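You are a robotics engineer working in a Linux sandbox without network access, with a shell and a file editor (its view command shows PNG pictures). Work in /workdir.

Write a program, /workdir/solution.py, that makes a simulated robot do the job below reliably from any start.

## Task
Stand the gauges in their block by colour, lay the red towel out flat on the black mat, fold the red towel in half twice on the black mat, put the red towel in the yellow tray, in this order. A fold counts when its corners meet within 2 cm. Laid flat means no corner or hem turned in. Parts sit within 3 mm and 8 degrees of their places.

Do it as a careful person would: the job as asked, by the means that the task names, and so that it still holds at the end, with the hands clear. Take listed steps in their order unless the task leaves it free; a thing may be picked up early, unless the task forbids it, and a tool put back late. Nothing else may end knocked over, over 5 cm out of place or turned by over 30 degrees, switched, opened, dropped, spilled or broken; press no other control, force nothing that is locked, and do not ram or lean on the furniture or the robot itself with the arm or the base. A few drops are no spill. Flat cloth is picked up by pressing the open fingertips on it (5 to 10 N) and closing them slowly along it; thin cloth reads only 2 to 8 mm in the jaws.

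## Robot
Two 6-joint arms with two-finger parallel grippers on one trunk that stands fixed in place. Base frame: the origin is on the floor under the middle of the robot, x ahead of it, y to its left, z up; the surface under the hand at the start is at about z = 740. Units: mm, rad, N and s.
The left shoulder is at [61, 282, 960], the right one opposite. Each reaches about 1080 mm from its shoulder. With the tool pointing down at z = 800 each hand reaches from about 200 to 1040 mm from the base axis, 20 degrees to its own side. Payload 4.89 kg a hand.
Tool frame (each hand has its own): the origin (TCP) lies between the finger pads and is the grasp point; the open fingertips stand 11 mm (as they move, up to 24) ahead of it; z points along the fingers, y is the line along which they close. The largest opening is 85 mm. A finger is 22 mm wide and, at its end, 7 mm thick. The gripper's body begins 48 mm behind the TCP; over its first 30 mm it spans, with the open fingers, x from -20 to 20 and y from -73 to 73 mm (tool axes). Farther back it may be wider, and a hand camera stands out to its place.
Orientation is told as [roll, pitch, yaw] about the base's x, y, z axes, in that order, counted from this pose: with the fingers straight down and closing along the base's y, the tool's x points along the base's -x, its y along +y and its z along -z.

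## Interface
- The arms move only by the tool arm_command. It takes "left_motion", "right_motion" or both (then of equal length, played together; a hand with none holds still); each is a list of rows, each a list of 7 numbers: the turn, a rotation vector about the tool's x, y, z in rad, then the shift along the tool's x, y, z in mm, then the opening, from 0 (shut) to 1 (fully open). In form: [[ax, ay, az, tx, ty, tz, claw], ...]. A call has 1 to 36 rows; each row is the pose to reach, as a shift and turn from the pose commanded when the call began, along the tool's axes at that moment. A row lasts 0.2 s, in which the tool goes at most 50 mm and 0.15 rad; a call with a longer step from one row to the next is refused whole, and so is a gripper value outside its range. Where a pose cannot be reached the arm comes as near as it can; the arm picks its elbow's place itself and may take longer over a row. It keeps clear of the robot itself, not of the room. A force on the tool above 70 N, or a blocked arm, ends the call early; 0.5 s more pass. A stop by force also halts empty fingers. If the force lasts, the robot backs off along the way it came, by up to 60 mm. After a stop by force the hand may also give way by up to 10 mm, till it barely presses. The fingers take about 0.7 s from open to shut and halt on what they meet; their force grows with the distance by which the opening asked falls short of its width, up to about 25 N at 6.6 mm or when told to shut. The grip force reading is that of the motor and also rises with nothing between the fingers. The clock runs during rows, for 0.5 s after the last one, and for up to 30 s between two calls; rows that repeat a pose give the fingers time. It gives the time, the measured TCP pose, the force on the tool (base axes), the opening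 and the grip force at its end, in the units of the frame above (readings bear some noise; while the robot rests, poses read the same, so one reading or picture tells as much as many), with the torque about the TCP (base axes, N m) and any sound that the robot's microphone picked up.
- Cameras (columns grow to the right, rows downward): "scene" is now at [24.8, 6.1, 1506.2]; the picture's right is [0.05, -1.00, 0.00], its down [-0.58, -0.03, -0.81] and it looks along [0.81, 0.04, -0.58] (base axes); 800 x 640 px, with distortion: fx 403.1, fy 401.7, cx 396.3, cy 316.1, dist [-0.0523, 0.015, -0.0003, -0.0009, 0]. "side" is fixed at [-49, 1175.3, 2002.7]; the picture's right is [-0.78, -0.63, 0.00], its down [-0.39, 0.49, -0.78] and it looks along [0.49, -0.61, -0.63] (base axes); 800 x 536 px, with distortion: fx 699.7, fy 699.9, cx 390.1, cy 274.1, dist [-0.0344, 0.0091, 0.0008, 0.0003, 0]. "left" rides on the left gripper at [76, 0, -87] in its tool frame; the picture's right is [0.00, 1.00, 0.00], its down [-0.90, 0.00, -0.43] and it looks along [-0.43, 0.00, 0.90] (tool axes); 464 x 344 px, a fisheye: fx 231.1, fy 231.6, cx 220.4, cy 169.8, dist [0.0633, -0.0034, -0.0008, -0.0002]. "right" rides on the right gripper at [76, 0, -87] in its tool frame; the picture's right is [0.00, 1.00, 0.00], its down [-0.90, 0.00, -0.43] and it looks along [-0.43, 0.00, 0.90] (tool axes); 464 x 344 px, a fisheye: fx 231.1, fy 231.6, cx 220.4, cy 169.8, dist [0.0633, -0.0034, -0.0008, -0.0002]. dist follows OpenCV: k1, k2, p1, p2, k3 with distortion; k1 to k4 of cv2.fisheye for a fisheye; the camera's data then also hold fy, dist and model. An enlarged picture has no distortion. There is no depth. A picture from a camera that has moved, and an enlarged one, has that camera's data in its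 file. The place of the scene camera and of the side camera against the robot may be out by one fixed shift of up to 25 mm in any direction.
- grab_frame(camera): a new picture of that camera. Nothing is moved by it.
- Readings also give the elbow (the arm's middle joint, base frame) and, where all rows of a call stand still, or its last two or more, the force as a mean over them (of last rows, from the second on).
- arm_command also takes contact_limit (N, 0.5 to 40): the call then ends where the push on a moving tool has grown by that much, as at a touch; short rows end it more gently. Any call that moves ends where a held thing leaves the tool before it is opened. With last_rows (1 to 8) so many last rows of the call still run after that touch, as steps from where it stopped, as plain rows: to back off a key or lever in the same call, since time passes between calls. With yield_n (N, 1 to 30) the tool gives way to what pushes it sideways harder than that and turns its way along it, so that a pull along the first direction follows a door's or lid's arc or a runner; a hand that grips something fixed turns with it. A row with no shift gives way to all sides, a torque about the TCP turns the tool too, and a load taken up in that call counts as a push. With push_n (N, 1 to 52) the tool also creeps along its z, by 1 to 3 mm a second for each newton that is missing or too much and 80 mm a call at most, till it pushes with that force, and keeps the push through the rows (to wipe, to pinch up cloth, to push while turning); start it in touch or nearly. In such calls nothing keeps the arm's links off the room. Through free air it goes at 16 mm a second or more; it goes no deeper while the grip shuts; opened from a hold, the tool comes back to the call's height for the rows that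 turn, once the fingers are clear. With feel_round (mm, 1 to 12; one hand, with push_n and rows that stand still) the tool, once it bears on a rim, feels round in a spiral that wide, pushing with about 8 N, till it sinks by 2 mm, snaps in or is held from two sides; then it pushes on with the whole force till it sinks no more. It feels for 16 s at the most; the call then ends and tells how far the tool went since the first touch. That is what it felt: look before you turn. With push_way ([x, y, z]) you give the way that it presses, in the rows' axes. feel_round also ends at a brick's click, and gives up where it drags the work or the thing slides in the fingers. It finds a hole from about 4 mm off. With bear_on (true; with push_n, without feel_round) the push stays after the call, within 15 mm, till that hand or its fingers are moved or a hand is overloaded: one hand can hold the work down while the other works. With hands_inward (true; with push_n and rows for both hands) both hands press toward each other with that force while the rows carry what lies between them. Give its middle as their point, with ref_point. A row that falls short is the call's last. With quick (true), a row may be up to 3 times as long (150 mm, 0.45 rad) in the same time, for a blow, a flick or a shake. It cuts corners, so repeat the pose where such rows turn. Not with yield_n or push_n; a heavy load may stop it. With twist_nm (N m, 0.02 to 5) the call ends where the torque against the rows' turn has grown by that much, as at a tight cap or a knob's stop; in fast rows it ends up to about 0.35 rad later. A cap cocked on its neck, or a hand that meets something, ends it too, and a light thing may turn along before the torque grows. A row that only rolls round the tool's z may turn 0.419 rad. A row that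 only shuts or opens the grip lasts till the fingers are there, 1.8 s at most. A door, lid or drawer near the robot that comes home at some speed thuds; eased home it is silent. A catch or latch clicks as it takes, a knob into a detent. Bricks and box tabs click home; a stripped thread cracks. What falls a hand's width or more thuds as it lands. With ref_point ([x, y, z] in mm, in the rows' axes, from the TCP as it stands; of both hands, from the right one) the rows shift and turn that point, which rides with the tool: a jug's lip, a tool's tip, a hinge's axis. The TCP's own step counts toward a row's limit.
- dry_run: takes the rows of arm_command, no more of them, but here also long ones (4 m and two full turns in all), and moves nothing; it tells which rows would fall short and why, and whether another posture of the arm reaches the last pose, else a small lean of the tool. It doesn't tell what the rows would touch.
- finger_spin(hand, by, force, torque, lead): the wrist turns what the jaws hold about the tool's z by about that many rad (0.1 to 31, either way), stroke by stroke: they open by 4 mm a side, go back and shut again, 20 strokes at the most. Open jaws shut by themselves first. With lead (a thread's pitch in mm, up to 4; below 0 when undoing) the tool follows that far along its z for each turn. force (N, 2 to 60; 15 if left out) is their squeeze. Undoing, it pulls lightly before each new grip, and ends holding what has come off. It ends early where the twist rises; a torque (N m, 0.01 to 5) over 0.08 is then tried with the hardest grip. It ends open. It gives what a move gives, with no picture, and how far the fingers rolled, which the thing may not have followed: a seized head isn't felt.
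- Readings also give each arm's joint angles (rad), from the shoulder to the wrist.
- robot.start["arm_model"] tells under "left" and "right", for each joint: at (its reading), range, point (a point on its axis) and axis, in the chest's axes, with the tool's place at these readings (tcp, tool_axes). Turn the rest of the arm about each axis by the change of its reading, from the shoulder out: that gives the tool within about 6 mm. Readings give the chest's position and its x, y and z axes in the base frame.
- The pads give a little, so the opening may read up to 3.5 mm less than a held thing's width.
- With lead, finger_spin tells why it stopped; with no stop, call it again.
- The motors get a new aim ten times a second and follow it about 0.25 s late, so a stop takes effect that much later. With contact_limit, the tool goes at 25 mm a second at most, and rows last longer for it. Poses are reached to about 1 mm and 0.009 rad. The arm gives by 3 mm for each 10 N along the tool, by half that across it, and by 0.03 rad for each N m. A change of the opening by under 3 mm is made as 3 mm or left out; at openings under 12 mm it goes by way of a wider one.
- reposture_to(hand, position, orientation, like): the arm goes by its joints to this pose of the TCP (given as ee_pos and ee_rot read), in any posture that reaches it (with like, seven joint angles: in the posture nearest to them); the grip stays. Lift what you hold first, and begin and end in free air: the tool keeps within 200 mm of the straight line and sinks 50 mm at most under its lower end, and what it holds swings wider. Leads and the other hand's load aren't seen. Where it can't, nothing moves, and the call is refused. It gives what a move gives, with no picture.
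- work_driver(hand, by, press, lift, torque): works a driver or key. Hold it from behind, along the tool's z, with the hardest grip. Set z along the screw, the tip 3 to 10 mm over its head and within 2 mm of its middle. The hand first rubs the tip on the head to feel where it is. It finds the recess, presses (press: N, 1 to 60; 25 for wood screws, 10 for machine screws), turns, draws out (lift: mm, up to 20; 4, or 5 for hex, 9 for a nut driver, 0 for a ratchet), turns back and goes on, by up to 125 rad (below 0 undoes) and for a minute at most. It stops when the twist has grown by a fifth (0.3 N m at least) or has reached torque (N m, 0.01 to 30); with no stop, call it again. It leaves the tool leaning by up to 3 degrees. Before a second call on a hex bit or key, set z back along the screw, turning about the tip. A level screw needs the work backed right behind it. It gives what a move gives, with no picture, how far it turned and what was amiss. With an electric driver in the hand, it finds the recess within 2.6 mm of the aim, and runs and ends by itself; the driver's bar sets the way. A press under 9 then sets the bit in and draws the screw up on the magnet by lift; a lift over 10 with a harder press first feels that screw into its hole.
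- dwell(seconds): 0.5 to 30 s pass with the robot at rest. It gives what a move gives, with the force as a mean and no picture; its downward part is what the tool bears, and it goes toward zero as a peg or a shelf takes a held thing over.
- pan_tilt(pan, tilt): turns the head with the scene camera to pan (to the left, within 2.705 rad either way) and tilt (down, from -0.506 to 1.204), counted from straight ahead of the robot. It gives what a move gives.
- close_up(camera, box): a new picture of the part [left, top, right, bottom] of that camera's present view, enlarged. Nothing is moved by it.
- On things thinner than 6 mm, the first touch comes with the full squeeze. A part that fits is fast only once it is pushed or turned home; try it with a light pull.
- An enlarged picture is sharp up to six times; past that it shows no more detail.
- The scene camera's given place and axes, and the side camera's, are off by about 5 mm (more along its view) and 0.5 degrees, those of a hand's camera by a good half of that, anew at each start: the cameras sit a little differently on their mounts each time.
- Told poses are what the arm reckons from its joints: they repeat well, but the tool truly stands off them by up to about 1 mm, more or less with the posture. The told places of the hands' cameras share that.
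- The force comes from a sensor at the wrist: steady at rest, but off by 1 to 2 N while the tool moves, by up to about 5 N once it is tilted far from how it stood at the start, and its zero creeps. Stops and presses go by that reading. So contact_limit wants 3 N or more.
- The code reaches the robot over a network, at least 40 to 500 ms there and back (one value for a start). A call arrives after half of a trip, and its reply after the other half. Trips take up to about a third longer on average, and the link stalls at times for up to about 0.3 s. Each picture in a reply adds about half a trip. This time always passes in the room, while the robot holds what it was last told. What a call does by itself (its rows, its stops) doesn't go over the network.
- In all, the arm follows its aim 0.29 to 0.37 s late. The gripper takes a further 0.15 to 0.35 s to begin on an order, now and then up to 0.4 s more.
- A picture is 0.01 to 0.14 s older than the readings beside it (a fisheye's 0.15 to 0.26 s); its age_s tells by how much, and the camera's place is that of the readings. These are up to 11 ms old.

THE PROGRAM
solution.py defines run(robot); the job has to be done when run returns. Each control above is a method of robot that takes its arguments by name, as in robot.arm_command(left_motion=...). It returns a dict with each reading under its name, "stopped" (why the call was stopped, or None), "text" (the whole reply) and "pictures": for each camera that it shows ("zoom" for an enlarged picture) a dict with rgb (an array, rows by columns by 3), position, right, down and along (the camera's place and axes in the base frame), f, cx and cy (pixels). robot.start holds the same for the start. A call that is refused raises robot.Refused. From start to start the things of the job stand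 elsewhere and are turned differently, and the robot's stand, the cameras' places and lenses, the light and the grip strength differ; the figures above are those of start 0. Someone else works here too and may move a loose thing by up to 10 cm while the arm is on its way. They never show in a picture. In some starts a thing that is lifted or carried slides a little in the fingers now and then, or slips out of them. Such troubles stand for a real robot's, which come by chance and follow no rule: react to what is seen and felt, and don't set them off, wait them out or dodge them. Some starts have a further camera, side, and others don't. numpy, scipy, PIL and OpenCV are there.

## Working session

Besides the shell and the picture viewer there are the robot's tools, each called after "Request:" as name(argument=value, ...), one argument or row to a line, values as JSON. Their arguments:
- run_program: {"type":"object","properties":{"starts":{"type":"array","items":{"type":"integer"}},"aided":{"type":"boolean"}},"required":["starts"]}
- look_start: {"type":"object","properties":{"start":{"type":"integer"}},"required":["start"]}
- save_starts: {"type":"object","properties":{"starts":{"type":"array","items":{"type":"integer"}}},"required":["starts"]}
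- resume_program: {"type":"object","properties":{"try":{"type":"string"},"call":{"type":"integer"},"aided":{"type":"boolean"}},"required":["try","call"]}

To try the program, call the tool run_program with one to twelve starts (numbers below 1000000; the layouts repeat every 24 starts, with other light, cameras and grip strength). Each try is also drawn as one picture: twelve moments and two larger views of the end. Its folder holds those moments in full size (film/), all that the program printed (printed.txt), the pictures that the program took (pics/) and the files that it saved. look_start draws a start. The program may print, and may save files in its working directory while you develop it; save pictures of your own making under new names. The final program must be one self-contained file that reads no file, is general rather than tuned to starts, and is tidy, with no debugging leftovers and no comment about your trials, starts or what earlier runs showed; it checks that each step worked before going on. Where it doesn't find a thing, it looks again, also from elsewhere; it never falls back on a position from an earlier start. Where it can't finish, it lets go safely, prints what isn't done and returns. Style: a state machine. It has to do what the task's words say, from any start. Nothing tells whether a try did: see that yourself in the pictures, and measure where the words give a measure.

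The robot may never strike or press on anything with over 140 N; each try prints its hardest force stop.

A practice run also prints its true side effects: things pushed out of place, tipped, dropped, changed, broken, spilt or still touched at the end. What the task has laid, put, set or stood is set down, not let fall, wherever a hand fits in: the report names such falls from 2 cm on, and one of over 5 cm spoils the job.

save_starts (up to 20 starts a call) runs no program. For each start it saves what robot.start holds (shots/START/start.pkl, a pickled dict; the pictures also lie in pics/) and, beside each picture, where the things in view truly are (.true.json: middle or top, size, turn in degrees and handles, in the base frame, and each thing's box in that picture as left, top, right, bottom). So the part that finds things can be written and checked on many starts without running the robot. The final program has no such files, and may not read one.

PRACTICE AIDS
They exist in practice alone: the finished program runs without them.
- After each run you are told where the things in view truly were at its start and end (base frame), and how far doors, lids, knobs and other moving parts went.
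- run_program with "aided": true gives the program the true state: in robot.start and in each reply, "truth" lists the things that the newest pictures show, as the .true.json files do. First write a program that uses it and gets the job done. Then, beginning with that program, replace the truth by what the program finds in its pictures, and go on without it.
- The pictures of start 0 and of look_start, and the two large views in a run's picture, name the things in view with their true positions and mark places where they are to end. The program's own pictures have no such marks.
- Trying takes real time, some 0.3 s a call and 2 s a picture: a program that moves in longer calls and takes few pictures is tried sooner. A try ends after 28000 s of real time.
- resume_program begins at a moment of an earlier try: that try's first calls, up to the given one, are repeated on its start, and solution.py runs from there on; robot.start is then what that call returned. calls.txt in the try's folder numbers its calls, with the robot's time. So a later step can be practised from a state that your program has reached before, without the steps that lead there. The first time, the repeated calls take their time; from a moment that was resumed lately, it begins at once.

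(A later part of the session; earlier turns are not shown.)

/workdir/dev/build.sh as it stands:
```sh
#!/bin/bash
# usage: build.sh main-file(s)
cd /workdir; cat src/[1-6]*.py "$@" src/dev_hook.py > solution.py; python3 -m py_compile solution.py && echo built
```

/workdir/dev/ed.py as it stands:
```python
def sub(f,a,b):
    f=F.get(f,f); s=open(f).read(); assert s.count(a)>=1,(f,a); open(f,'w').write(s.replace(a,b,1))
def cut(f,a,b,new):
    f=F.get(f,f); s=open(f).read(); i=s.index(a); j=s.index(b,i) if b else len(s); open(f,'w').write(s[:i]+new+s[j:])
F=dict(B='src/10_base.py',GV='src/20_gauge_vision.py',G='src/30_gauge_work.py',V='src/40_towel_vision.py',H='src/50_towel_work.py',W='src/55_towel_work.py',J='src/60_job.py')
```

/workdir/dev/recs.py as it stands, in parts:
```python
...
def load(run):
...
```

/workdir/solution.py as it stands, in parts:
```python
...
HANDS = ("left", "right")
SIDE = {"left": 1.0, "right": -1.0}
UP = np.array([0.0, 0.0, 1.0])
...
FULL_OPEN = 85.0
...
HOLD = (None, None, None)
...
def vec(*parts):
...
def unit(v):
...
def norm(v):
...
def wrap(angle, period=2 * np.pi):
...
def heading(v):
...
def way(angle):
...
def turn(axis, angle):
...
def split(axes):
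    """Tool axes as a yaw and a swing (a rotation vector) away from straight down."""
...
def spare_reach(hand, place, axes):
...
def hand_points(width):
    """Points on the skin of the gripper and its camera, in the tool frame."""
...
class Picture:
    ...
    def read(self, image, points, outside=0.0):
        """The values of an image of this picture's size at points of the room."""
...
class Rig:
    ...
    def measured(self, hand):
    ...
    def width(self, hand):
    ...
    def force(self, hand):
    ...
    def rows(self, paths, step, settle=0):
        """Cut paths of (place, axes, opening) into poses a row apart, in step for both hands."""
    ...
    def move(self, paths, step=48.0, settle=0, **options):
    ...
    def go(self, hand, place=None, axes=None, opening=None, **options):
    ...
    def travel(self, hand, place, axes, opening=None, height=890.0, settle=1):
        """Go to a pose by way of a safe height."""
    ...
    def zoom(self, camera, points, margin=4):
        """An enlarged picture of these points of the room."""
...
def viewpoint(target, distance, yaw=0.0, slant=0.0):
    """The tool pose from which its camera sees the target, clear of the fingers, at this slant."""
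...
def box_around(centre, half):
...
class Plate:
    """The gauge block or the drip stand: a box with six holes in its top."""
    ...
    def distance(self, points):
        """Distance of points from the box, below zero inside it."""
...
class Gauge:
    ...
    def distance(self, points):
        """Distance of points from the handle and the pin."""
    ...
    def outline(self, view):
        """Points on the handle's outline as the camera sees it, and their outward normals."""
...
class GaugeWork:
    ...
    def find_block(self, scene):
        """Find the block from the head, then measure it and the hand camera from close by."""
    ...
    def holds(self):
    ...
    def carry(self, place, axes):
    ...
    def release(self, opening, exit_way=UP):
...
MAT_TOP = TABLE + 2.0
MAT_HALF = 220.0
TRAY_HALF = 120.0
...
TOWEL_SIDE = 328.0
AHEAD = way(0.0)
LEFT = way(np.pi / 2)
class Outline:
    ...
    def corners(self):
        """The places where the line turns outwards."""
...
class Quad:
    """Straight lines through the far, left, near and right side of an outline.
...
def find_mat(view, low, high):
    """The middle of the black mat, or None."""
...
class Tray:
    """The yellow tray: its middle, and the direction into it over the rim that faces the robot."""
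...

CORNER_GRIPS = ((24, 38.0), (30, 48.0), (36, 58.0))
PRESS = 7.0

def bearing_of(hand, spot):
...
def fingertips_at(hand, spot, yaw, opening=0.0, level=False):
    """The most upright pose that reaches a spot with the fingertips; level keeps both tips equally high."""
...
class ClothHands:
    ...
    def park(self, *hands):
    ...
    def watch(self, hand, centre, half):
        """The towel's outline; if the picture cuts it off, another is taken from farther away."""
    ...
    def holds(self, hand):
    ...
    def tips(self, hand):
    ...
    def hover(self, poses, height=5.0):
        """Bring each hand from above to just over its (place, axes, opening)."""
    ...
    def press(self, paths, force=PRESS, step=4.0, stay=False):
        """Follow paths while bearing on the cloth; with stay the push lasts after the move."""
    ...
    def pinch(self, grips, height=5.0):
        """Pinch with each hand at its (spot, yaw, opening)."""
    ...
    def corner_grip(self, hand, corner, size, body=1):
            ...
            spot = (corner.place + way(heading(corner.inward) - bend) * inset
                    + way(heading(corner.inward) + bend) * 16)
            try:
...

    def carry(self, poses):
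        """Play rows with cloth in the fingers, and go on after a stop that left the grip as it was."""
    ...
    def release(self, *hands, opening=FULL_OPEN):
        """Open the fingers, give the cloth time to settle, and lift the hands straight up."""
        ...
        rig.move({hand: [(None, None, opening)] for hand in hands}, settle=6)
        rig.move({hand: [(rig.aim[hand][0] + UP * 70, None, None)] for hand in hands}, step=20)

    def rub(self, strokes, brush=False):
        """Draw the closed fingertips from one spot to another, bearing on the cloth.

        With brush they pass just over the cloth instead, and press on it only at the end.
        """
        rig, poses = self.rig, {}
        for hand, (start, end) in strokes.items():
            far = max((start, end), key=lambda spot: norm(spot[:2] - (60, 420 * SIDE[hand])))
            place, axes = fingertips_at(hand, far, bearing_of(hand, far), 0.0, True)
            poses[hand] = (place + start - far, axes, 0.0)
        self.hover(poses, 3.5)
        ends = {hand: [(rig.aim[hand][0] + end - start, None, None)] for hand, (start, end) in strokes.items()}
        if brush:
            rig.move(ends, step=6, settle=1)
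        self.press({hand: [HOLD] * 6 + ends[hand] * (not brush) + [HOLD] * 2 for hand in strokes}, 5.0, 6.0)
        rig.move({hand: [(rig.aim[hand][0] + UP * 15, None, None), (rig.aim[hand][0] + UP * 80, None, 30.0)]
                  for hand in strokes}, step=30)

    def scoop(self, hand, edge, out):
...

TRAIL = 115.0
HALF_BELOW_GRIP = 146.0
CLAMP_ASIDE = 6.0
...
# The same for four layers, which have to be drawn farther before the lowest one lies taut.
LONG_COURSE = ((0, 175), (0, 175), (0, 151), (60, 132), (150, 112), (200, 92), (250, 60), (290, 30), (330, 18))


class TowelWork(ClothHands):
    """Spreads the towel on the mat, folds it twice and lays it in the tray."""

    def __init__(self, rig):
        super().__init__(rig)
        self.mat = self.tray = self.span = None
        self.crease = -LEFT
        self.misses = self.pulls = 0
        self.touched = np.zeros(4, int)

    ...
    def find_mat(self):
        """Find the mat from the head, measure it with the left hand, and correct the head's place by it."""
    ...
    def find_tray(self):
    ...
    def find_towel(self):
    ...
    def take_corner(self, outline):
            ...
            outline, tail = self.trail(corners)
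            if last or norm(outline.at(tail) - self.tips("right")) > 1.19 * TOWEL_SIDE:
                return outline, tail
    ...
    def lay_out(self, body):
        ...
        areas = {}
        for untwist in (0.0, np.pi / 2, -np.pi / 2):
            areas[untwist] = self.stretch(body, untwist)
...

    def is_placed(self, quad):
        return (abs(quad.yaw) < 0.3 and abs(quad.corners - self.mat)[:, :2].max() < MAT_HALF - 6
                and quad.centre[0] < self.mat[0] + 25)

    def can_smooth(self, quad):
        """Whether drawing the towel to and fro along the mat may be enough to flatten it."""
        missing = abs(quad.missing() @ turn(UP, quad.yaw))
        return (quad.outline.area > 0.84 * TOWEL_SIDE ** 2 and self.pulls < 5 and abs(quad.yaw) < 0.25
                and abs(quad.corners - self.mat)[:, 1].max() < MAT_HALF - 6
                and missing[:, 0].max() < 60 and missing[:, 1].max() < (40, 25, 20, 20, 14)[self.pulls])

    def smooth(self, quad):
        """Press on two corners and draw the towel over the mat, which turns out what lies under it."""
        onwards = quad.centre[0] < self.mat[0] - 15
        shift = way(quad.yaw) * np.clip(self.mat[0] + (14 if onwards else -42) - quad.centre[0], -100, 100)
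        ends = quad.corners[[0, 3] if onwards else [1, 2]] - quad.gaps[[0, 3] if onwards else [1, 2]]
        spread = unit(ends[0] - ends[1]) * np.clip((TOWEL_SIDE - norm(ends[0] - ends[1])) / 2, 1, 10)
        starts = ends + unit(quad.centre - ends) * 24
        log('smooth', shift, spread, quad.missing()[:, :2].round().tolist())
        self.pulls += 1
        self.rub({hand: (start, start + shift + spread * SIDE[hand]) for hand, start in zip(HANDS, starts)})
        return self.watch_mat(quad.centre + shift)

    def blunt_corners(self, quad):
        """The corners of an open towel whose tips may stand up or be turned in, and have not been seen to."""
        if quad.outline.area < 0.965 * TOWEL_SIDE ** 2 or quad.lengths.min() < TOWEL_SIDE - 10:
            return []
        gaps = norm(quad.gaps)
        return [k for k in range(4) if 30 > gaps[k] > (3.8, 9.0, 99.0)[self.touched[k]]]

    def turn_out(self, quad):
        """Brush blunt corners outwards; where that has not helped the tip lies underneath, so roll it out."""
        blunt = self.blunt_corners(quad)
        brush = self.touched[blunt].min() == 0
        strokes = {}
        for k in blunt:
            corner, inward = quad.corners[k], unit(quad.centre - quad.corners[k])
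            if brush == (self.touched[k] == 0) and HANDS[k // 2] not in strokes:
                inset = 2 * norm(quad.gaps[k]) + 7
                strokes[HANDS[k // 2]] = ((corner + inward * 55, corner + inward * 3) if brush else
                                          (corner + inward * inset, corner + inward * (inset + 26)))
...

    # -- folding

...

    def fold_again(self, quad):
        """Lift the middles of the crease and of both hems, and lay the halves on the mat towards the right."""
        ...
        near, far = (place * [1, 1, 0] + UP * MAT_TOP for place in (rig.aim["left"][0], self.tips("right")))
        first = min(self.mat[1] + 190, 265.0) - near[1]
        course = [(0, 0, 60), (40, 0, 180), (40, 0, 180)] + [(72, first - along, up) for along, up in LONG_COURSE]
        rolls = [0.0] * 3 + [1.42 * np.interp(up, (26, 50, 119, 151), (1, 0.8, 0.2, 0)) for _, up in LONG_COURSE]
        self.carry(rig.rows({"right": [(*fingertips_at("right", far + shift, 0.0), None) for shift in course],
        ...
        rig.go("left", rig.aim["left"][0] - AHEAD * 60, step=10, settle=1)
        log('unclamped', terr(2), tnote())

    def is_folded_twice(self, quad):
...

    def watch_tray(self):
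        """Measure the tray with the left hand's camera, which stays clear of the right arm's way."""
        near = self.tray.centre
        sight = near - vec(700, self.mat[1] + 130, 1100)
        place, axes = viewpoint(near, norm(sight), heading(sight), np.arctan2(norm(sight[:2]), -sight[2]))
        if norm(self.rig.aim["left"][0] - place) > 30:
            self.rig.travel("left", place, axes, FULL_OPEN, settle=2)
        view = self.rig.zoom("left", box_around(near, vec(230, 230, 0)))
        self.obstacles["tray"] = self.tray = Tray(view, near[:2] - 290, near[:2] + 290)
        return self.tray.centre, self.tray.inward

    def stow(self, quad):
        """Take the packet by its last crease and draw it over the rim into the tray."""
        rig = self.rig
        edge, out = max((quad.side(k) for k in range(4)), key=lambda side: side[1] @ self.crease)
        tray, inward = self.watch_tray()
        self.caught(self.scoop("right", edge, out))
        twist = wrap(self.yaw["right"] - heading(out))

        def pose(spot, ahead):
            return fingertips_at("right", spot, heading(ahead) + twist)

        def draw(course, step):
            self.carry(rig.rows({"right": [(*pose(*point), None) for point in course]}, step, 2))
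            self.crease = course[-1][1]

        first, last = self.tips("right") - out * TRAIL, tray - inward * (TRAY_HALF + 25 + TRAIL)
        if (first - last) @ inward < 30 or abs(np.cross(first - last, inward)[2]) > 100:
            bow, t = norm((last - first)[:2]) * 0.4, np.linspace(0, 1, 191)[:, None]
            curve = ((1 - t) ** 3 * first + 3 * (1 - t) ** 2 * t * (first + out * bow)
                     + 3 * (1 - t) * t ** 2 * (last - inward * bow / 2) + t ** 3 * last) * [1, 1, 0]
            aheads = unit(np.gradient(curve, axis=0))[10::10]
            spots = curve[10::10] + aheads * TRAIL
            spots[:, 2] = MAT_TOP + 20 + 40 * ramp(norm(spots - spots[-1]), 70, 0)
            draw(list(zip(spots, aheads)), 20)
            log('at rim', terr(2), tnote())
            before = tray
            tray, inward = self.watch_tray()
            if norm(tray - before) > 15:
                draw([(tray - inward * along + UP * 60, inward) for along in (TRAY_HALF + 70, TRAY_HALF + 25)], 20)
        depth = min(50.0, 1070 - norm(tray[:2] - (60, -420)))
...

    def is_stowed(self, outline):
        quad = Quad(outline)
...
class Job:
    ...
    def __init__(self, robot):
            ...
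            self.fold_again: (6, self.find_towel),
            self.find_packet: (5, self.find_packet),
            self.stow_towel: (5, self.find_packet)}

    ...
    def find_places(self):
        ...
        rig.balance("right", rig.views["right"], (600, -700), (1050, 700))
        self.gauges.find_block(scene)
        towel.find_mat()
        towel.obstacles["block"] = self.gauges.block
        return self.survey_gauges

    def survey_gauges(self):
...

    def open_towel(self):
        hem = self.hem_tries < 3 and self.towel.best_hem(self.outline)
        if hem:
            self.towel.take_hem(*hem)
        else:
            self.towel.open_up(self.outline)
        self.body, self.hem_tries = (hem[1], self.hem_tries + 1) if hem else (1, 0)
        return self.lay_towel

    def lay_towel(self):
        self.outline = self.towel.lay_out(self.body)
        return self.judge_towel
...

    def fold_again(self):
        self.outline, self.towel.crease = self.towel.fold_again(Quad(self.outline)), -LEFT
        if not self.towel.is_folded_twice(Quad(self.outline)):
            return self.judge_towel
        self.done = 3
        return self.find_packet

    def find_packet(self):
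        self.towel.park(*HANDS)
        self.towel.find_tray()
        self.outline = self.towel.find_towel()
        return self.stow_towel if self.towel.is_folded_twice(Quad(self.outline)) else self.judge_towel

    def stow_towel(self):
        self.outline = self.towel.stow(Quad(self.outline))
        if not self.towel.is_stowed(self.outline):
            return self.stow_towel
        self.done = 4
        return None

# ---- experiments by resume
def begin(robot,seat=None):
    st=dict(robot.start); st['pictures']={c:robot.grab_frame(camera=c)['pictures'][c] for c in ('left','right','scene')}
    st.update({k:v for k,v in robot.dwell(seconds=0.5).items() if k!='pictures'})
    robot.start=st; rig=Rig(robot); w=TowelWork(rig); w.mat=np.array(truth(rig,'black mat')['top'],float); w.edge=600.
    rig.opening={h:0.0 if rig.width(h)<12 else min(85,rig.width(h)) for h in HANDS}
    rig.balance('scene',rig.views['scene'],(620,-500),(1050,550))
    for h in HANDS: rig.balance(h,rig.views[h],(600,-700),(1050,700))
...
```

View /workdir/dev/v.png

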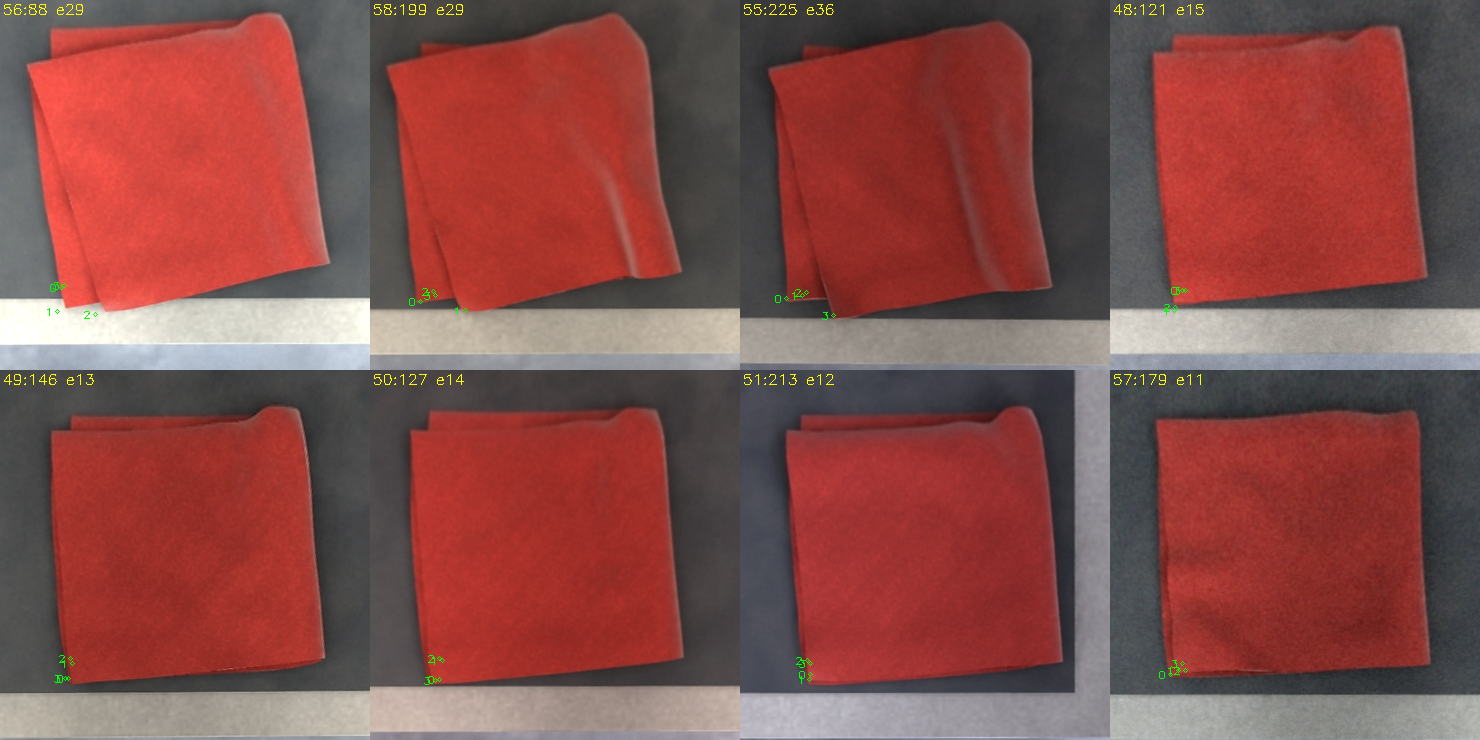

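```bash
cd /workdir && cp -r src src_bak_2200
python3 - <<'E'
exec(open('dev/ed.py').read())
# rub with open fingers
cut('H','    def rub(self',None,'''    def rub(self, strokes, brush=False):
        """Draw the fingertips, a little apart, from one spot to another, bearing on the cloth.

        With brush they pass just over the cloth instead, one behind the other, and press on it only at the end.
        """
        rig, poses = self.rig, {}
        for hand, (start, end) in strokes.items():
            far = max((start, end), key=lambda spot: norm(spot[:2] - (60, 420 * SIDE[hand])))
            yaw = wrap(heading(end - start) + np.pi / 2, np.pi) if brush else bearing_of(hand, far)
            place, axes = fingertips_at(hand, far, yaw, RUB_OPENING, True)
            poses[hand] = (place + start - far, axes, RUB_OPENING)
        self.hover(poses, 3.5)
        ends = {hand: [(rig.aim[hand][0] + end - start, None, None)] for hand, (start, end) in strokes.items()}
        if brush:
            rig.move(ends, step=6, settle=1)
        self.press({hand: [HOLD] * 6 + ends[hand] * (not brush) + [HOLD] * 2 for hand in strokes}, 5.0, 6.0)
        rig.move({hand: [(rig.aim[hand][0] + UP * up, None, None) for up in (15, 80)] for hand in strokes}, step=30)
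''')
sub('H','CORNER_GRIPS = ((24, 38.0), (30, 48.0), (36, 58.0))\nPRESS = 7.0','CORNER_GRIPS = ((30, 48.0), (36, 58.0), (26, 42.0))\nCORNER_ASIDE = [16.0]\nPRESS = 7.0\nRUB_OPENING = 14.0')
sub('H','way(heading(corner.inward) + bend) * 16)','way(heading(corner.inward) + bend) * CORNER_ASIDE[0])')
sub('H','''        rig.move({hand: [(rig.aim[hand][0] + UP * 70, None, None)] for hand in hands}, step=20)''',
'''        rig.move({hand: [(rig.aim[hand][0] + UP * up, None, None) for up in (10, 20, 30, 70)] for hand in hands},
                 step=20)''')
sub('W','> 1.19 * TOWEL_SIDE','> (1.18 if CORNER_ASIDE[0] < 20 else 1.14) * TOWEL_SIDE')
sub('W','TRAIL = 115.0\nHALF_BELOW_GRIP = 146.0','TRAIL = 105.0\nRIGHT_REACH = 1066.0\nHALF_BELOW_GRIP = 143.0')
cut('W','LONG_COURSE =','\n\n\nclass TowelWork','''LONG_COURSE = ((0, 175), (0, 175), (0, 164), (60, 153), (110, 139), (180, 115), (235, 92), (282, 60), (322, 30),
               (360, 18))''')
sub('W','        self.crease = -LEFT\n','        self.crest = None\n')
sub('W','for untwist in (0.0, np.pi / 2, -np.pi / 2):','for untwist in (0.0, -np.pi / 2, np.pi / 2):')
cut('W','    def is_placed','    # -- folding','''    def is_placed(self, quad):
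        return (abs(quad.yaw) < 0.3 and abs(quad.corners - self.mat)[:, :2].max() < MAT_HALF - 4
                and quad.centre[0] < self.mat[0] + 25)

    def can_smooth(self, quad):
        """Whether drawing the towel to and fro along the mat may be enough to flatten it."""
        missing = abs(quad.missing() @ turn(UP, quad.yaw))
        return (quad.outline.area > 0.84 * TOWEL_SIDE ** 2 and abs(quad.yaw) < 0.25
                and self.pulls < (6 if self.is_flat(quad) else 4) and abs(quad.centre - self.mat)[1] < 70
                and missing[:, 0].max() < 60 and missing[:, 1].max() < np.interp(self.pulls, (0, 1, 3), (40, 25, 16)))

    def smooth(self, quad):
        """Press on two corners and draw the towel over the mat, which turns out what lies under it."""
        onwards = quad.centre[0] < self.mat[0] - 15
        goal = self.mat + AHEAD * (-8 if self.is_flat(quad) else 14 if onwards else -40)
        length = np.clip(abs(goal - quad.centre)[0], 30, 100)
        shift = vec(length if onwards else -length, np.clip((goal - quad.centre)[1], -length / 4, length / 4), 0)
        swing = turn(UP, -np.clip(quad.yaw, -length / 900, length / 900))
        ends = quad.corners[[0, 3] if onwards else [1, 2]] - quad.gaps[[0, 3] if onwards else [1, 2]]
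        spread = unit(ends[0] - ends[1]) * np.clip((TOWEL_SIDE - norm(ends[0] - ends[1])) / 2, 1, 10)
        starts = ends + unit(quad.centre - ends) * 27
        stops = quad.centre + shift + (starts - quad.centre) @ swing.T + [spread, -spread]
        log('smooth', shift, spread, quad.missing()[:, :2].round().tolist())
        self.pulls += 1
        self.rub(dict(zip(HANDS, zip(starts, stops))))
        return self.watch_mat(quad.centre + shift)

    def is_open(self, quad):
        """Whether nothing but the tips of the corners can be amiss."""
        return quad.outline.area > 0.965 * TOWEL_SIDE ** 2 and quad.lengths.min() > TOWEL_SIDE - 10

    def blunt_corners(self, quad):
        """The corners of an open towel whose tips may stand up or be turned in, and have not been seen to."""
        gaps = norm(quad.gaps)
        return [k for k in range(4) if self.is_open(quad) and 30 > gaps[k] > (3.8, 7.5, 99.0)[self.touched[k]]
                and quad.corners[k, 0] > self.edge + 15]

    def turn_out(self, quad):
        """Brush blunt corners outwards and press them flat."""
        strokes = {}
        for k in self.blunt_corners(quad):
            corner, inward = quad.corners[k], unit(quad.centre - quad.corners[k])
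            if HANDS[k // 2] not in strokes:
                strokes[HANDS[k // 2]] = (corner + inward * 70, corner + inward * 13)
                self.touched[k] += 1
        log('turn out', True, list(strokes), norm(quad.gaps).round())
        self.park(*(hand for hand in HANDS if hand not in strokes))
        self.rub(strokes, brush=True)
        return self.watch_mat(quad.centre)

''')
sub('W','''        first = min(self.mat[1] + 190, 265.0) - near[1]
        course = [(0, 0, 60), (40, 0, 180), (40, 0, 180)] + [(72, first - along, up) for along, up in LONG_COURSE]
''','''        first = min(self.mat[1] + 200, 265.0)
        scale = min(1.0, (first - self.mat[1] + 195) / LONG_COURSE[-1][0])
        course = [(0, 0, 60), (40, 0, 180), (40, 0, 180)] + [(76, first - near[1] - along * scale, up)
                                                             for along, up in LONG_COURSE]
''')
sub('W','''        log('unclamped', terr(2), tnote())
''','''        self.crest = vec(self.tips("right")[:2], MAT_TOP + 9)
        rig.go("right", *fingertips_at("right", self.crest, 0.0), step=4, settle=2)
        self.release("right", opening=16.0)
        self.park("left")
        return self.watch("right", self.crest + (-70, 75, 0), 130)
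''')
cut('W','    def watch_tray','    def is_stowed','''    def watch_tray(self):
        """Measure the tray with the left hand's camera, which stays clear of the right arm's way."""
        near = self.tray.centre
        sight = near - vec(860, self.mat[1] + 140, 1080)
        place, axes = viewpoint(near, norm(sight), heading(sight), np.arctan2(norm(sight[:2]), -sight[2]))
        if norm(self.rig.aim["left"][0] - place) > 30:
            self.rig.travel("left", place, axes, FULL_OPEN, settle=2)
        view = self.rig.zoom("left", box_around(near, vec(230, 230, 0)))
        self.obstacles["tray"] = self.tray = Tray(view, near[:2] - 290, near[:2] + 290)

    def take_crest(self, quad):
        """Close the right hand on the crest that the last fold has left at the packet's closed corner."""
        rig, opening = self.rig, 36.0
        spot, yaw = quad.corners[3] + turn(UP, quad.yaw) @ (-14, 9, 0), quad.yaw
        log('crest', (self.crest - quad.corners[3]) @ turn(UP, quad.yaw), quad.yaw)
        if norm((spot - self.crest)[:2]) < 20:
            spot, yaw = self.crest, 0.0
        spot = vec(spot[:2], MAT_TOP + 8)
        if self.misses:
            return self.pinch({"right": (spot - UP * 7, yaw, opening)}, 8.0)
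        self.hover({"right": (*fingertips_at("right", spot, yaw, 0.0, True), opening)}, 0.0)
        rig.move({"right": [(None, None, opening * share) for share in vec(np.linspace(1, 0, 7)[1:], 0, 0, 0)]})
        rig.go("right", rig.aim["right"][0] + UP * 13, step=6, settle=2)
        self.yaw["right"] = yaw
        log('regrip', rig.width('right'), terr(2), tnote())
        return self.holds("right")

    def course_to_tray(self):
        """Fingertip spots and yaws that draw the packet along its diagonal until it lies in the tray."""
        tray, out = self.tray, way(self.yaw["right"] - np.pi / 4)
        first, last = self.tips("right") - out * TRAIL, tray.centre - tray.inward * 8
        diagonal = heading(tray.inward) - np.pi / 4
        final = way(diagonal + np.clip(wrap(heading(last - first) - diagonal), -0.1, 0.1))
        while norm((last + final * TRAIL)[:2] - (60, -420)) > RIGHT_REACH:
            last = last - tray.inward * 2
        bow, t = norm((last - first)[:2]) * 0.3, np.linspace(0, 1, 201)[:, None]
        curve = ((1 - t) ** 3 * first + 3 * (1 - t) ** 2 * t * (first + out * bow)
                 + 3 * (1 - t) * t ** 2 * (last - final * bow * 1.5) + t ** 3 * last) * [1, 1, 0]
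        course = []
        for middle, ahead in zip(curve[10::10], unit(np.gradient(curve, axis=0))[10::10]):
            spot, yaw = middle + ahead * TRAIL, heading(ahead) + np.pi / 4
            spot[2] = MAT_TOP + min(np.interp(tray.spread(spot) - TRAY_HALF, (20, 75), (56, 20)),
                                    np.interp(norm(middle - curve[-1]), (0, 50, 140, 220), (20, 28, 44, 56)))
            for _ in range(15):
                place, axes = fingertips_at("right", spot, yaw)
                if tray.distance(hand_points(0.0) @ axes.T + place).min() > 9:
                    break
                spot = spot + UP * 2
            course.append((spot, yaw))
        return course

    def draw(self, course):
        self.carry(self.rig.rows({"right": [(*fingertips_at("right", *point), None) for point in course]}, 15, 2))
        self.crest, self.yaw["right"] = course[-1]

    def stow(self, quad):
        """Take the packet by its closed corner and draw it over the rim into the tray."""
        self.watch_tray()
        self.caught(self.take_crest(quad))
        before, course = self.tray, self.course_to_tray()
        outside = max(1, sum(before.spread(spot) > TRAY_HALF for spot, _ in course))
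        self.draw(course[:outside])
        log('at rim', terr(2), tnote())
        self.watch_tray()
        self.draw(self.course_to_tray() if norm(self.tray.centre - before.centre) > 15 else course[outside:])
        log('in tray', terr(2), self.crest, norm(split(self.rig.measured('right')[1])[1]), self.rig.force('right'), tnote())
        self.release("right", opening=30.0)
        self.park("left")
        return self.watch("right", self.tray.centre, 165)

''')
cut('J','    def open_towel','    def lay_towel','''    def open_towel(self):
        dog_eared = self.towel.touched.max() > 1
        hem = self.hem_tries < 3 and not dog_eared and self.towel.best_hem(self.outline)
        if hem:
            self.towel.take_hem(*hem)
        else:
            self.towel.open_up(self.outline)
        self.body, self.hem_tries = (hem[1], self.hem_tries + 1) if hem else (1, 0)
        return self.lay_towel

''')
cut('J','    def fold_again',None,'''    def fold_again(self):
        self.outline = self.towel.fold_again(Quad(self.outline))
        return self.judge_packet

    def judge_packet(self):
        if not self.towel.is_folded_twice(Quad(self.outline)):
            return self.judge_towel
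        self.done = 3
        return self.stow_towel

    def find_packet(self):
        self.towel.park(*HANDS)
        self.towel.find_tray()
        self.outline = self.towel.find_towel()
        return self.check_tray if self.towel.tray.spread(self.outline.middle) < TRAY_HALF else self.judge_packet

    def stow_towel(self):
        self.outline = self.towel.stow(Quad(self.outline))
        return self.check_tray

    def check_tray(self):
        if not self.towel.is_stowed(self.outline):
            return self.find_towel
        self.towel.park(*HANDS)
        self.done = 4
        return None
''')
sub('J','''            self.find_packet: (5, self.find_packet),
            self.stow_towel: (5, self.find_packet)}''','''            self.judge_packet: (12, self.find_towel),
            self.find_packet: (8, self.find_packet),
            self.stow_towel: (8, self.find_packet),
            self.check_tray: (6, self.find_packet)}''')
sub('J','''        self.gauges.find_block(scene)
        towel.find_mat()
''','''        self.gauges.find_block(scene)
        towel.find_mat()
        towel.park(*HANDS)
        towel.find_tray()
''')
E
cat > src/y1.py <<'E'
class _Late(Exception): pass
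def run(robot):
    CORNER_ASIDE[0]=16. if int(_os.getcwd().rstrip('/').split('start')[-1] if 'start' in _os.getcwd() else robot.start['pictures']['scene']['rgb'].sum())%2 else 32.
    job=Job(robot); log('ASIDE',CORNER_ASIDE[0],_os.getcwd()); job.find_places()
    for s in job.states: job.states[s]=(99,job.states[s][1])
    job.towel.obstacles['gauges']=g=Plate('g',(42,65),70,[0]); g.top[:2]=job.gauges.block.top[:2]; g.yaw=job.gauges.block.yaw
    op=job.open_towel
    def open_towel():
        if _time.time()-_T0>LIMIT: raise _Late()
        return op()
    job.open_towel=open_towel; job.states[open_towel]=job.states[op]
    try:
        while True: job.run(job.find_towel); log('CYCLE DONE')
    except Failed as e: log('FAILED',e); print(e)
    except _Late: pass
LIMIT=1700
E
dev/build.sh src/y1.py && cat > dev/k1.py <<'E'
import sys,json,glob,numpy as np; sys.path[:0]=['/workdir']
import solution as S
from solution import *
for s in range(24):
    th={}
    for f in glob.glob(f'shots/{s}/**/*.true.json',recursive=True):
        t=json.load(open(f)); t=t.get('things',t) if isinstance(t,dict) else t
        for x in t: th[x['name']]=x
    m=np.array(th['black mat']['top']); tr=th['towel tray']
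    w=TowelWork.__new__(TowelWork); w.mat=m; t=Tray.__new__(Tray); t.centre=vec(tr['top'][:2],MAT_TOP); t.inward=way(np.radians(tr['yaw']+90)); w.tray=t
    first=min(m[1]+200,265); y=max(first-360,m[1]-195); w.tips=lambda h: vec(812,y,763); w.yaw={'right':0.}
    c=w.course_to_tray(); sp=np.array([p for p,_ in c]); yw=np.degrees([a for _,a in c])
    lean=norm(split(fingertips_at('right',*c[-1])[1])[1]); cen=(sp[-1]-way(c[-1][1]-np.pi/4)*TRAIL-t.centre)@turn(UP,heading(t.inward))
    near=t.centre; sight=near-vec(860,m[1]+140,1080); place,axes=viewpoint(near,norm(sight),heading(sight),np.arctan2(norm(sight[:2]),-sight[2]))
    print(s,tr['yaw']+90,'yaw',yw[[3,7,11,15,19]].round(),'z',(sp[::2,2]-742).round().astype(int),sp[-1,2]-742,'lean',round(lean,2),'off',cen[:2].round(),'L',place.round(),round(spare_reach('left',place,axes)))
E
python3 dev/k1.py
```

```text
built
0 0.0 yaw [ -6.  -9. -10.  -8.  -6.] z [20 20 31 51 56 55 49 42 33 24] 20.0 lean 0.36 off [-8.  0.] L [ 888.   58. 1078.] 73
1 2.0 yaw [1. 2. 4. 5. 7.] z [20 20 20 31 48 54 48 41 33 24] 20.0 lean 0.76 off [-44.   0.] L [ 908.   15. 1076.] 65
2 20.0 yaw [ -8. -10.  -5.   4.  14.] z [20 20 20 37 56 56 49 42 34 25] 20.0 lean 0.72 off [-20.   0.] L [ 899.   61. 1078.] 77
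3 31.0 yaw [-12. -14.  -7.   8.  25.] z [20 20 20 37 55 54 48 41 33 24] 20.0 lean 0.72 off [-66.   0.] L [ 904.  163. 1078.] 98
4 8.0 yaw [-1. -1. -1.  1.  2.] z [20 20 26 46 56 56 50 43 34 25] 20.0 lean 0.72 off [-28.   0.] L [ 903.   13. 1078.] 66
5 -8.0 yaw [ 1.  1.  0. -1. -2.] z [20 20 20 40 56 56 50 43 34 25] 20.0 lean 0.72 off [-8.  0.] L [ 899.   11. 1078.] 64
6 6.0 yaw [-1. -1. -1.  1.  2.] z [20 20 27 43 56 56 50 43 34 25] 20.0 lean 0.76 off [-32.   0.] L [ 904.   63. 1079.] 80
7 5.0 yaw [1. 2. 3. 3. 3.] z [20 20 34 51 56 55 49 42 33 24] 20.0 lean 0.72 off [-20.   0.] L [ 903.   63. 1076.] 77
8 -15.0 yaw [ 5.  5.  2. -3. -9.] z [20 20 20 34 56 56 50 43 34 25] 20.0 lean 0.64 off [-8.  0.] L [ 900.   62. 1078.] 78
9 -3.0 yaw [-1. -1. -1. -1. -1.] z [20 31 47 56 56 53 47 40 32 24] 20.0 lean 0.48 off [-8.  0.] L [ 894.   60. 1074.] 72
10 4.0 yaw [2. 3. 3. 3. 2.] z [20 24 41 56 56 55 49 42 33 24] 20.0 lean 0.72 off [-8.  0.] L [ 901.   62. 1076.] 76
11 3.0 yaw [-1. -2. -3. -2. -2.] z [20 30 47 56 56 53 47 40 32 24] 20.0 lean 0.44 off [-8.  0.] L [ 891.  159. 1078.] 89
12 4.0 yaw [-1. -1. -1. -1. -1.] z [20 20 37 55 56 55 49 42 33 24] 20.0 lean 0.56 off [-8.  0.] L [ 896.   10. 1076.] 62
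13 7.0 yaw [-1. -1. -0.  0.  1.] z [20 20 29 49 56 56 49 42 34 25] 20.0 lean 0.68 off [-8.  0.] L [ 899.   11. 1077.] 63
14 4.0 yaw [-1. -2. -2. -2. -1.] z [20 20 33 52 56 55 49 42 33 24] 20.0 lean 0.64 off [-8.  0.] L [ 897.  -39. 1077.] 46
15 -3.0 yaw [-1. -2. -2. -2. -2.] z [20 22 39 56 56 55 49 42 33 24] 20.0 lean 0.56 off [-8.  0.] L [ 896.   60. 1077.] 75
16 29.0 yaw [-11. -12.  -6.   8.  23.] z [20 20 20 37 56 54 48 41 33 24] 20.0 lean 0.76 off [-22.   0.] L [ 899.   61. 1076.] 76
17 17.0 yaw [-6. -8. -4.  3. 11.] z [20 20 20 39 56 56 50 43 34 25] 22.0 lean 0.72 off [-46.   0.] L [ 905.   64. 1078.] 80
18 5.0 yaw [-0. -1. -1. -1. -1.] z [20 20 30 49 56 56 50 42 34 25] 20.0 lean 0.64 off [-8.  0.] L [ 897.  111. 1079.] 88
19 3.0 yaw [-3. -5. -5. -4. -3.] z [20 20 34 53 56 55 48 41 33 24] 20.0 lean 0.48 off [-8.  0.] L [ 892.  109. 1078.] 84
20 8.0 yaw [2. 3. 4. 4. 3.] z [20 25 43 56 56 54 48 41 33 24] 20.0 lean 0.68 off [-8.  0.] L [ 901.   62. 1074.] 75
21 -11.0 yaw [-2. -3. -4. -5. -5.] z [20 20 35 53 56 54 48 41 33 24] 20.0 lean 0.44 off [-8.  0.] L [ 892.    9. 1077.] 60
22 21.0 yaw [-8. -9. -4.  5. 15.] z [20 20 20 41 56 55 49 42 33 24] 20.0 lean 0.72 off [-16.   0.] L [ 899.   61. 1077.] 77
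23 -12.0 yaw [ 4.  5.  3. -1. -6.] z [20 20 20 38 56 56 50 42 34 25] 20.0 lean 0.68 off [-8.  0.] L [ 901.   62. 1077.] 78
```

```bash
cd /workdir && python3 - <<'E'
exec(open('dev/ed.py').read())
sub('W','''        final = way(diagonal + np.clip(wrap(heading(last - first) - diagonal), -0.1, 0.1))
        while norm((last + final * TRAIL)[:2] - (60, -420)) > RIGHT_REACH:
            last = last - tray.inward * 2
''','''        final = way(diagonal + np.clip(wrap(heading(last - first) - diagonal), -0.08, 0.03))
        nearer = -way(heading(tray.inward) - np.clip(2 * (heading(tray.inward) - bearing_of("right", last)), 0, 0.7))
        while norm((last + final * TRAIL)[:2] - (60, -420)) > RIGHT_REACH:
            last = last + nearer
''')
sub('W','RIGHT_REACH = 1066.0','RIGHT_REACH = 1072.0')
sub('W','''            spot, yaw = middle + ahead * TRAIL, heading(ahead) + np.pi / 4
''','''            spot, yaw = middle + ahead * TRAIL, heading(ahead) + np.pi / 4
            spot -= way(bearing_of("right", spot)) * max(0.0, norm(spot[:2] - (60, -420)) - RIGHT_REACH)
''')
E
dev/build.sh src/y1.py; python3 dev/k1.py | awk '{$1=$1};1' | sed 's/ L .*//' | grep -E "^(1|2|3|4|6|16|17|22) "
```

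```text
built
1 2.0 yaw [3. 5. 5. 5. 4.] z [20 20 20 36 54 55 49 42 33 24] 20.0 lean 0.8 off [-35. 0.]
2 20.0 yaw [-7. -8. -4. 5. 15.] z [20 20 20 36 56 56 49 42 34 25] 20.0 lean 0.8 off [-12. 3.]
3 31.0 yaw [-8. -9. -1. 12. 26.] z [20 20 20 31 55 52 47 40 32 24] 28.0 lean 0.8 off [-45. 32.]
4 8.0 yaw [-1. -0. 1. 2. 3.] z [20 20 25 45 56 56 50 43 34 25] 20.0 lean 0.8 off [-22. 4.]
6 6.0 yaw [-0. -0. 0. 1. 2.] z [20 20 26 45 56 56 50 43 34 25] 20.0 lean 0.8 off [-26. 2.]
16 29.0 yaw [-10. -11. -4. 9. 24.] z [20 20 20 36 56 54 48 41 33 24] 20.0 lean 0.8 off [-13. 5.]
17 17.0 yaw [-5. -5. -1. 5. 12.] z [20 20 20 35 56 55 49 42 33 25] 22.0 lean 0.8 off [-36. 15.]
22 21.0 yaw [-7. -8. -3. 6. 16.] z [20 20 20 41 56 55 49 42 33 25] 20.0 lean 0.8 off [-9. 1.]
```

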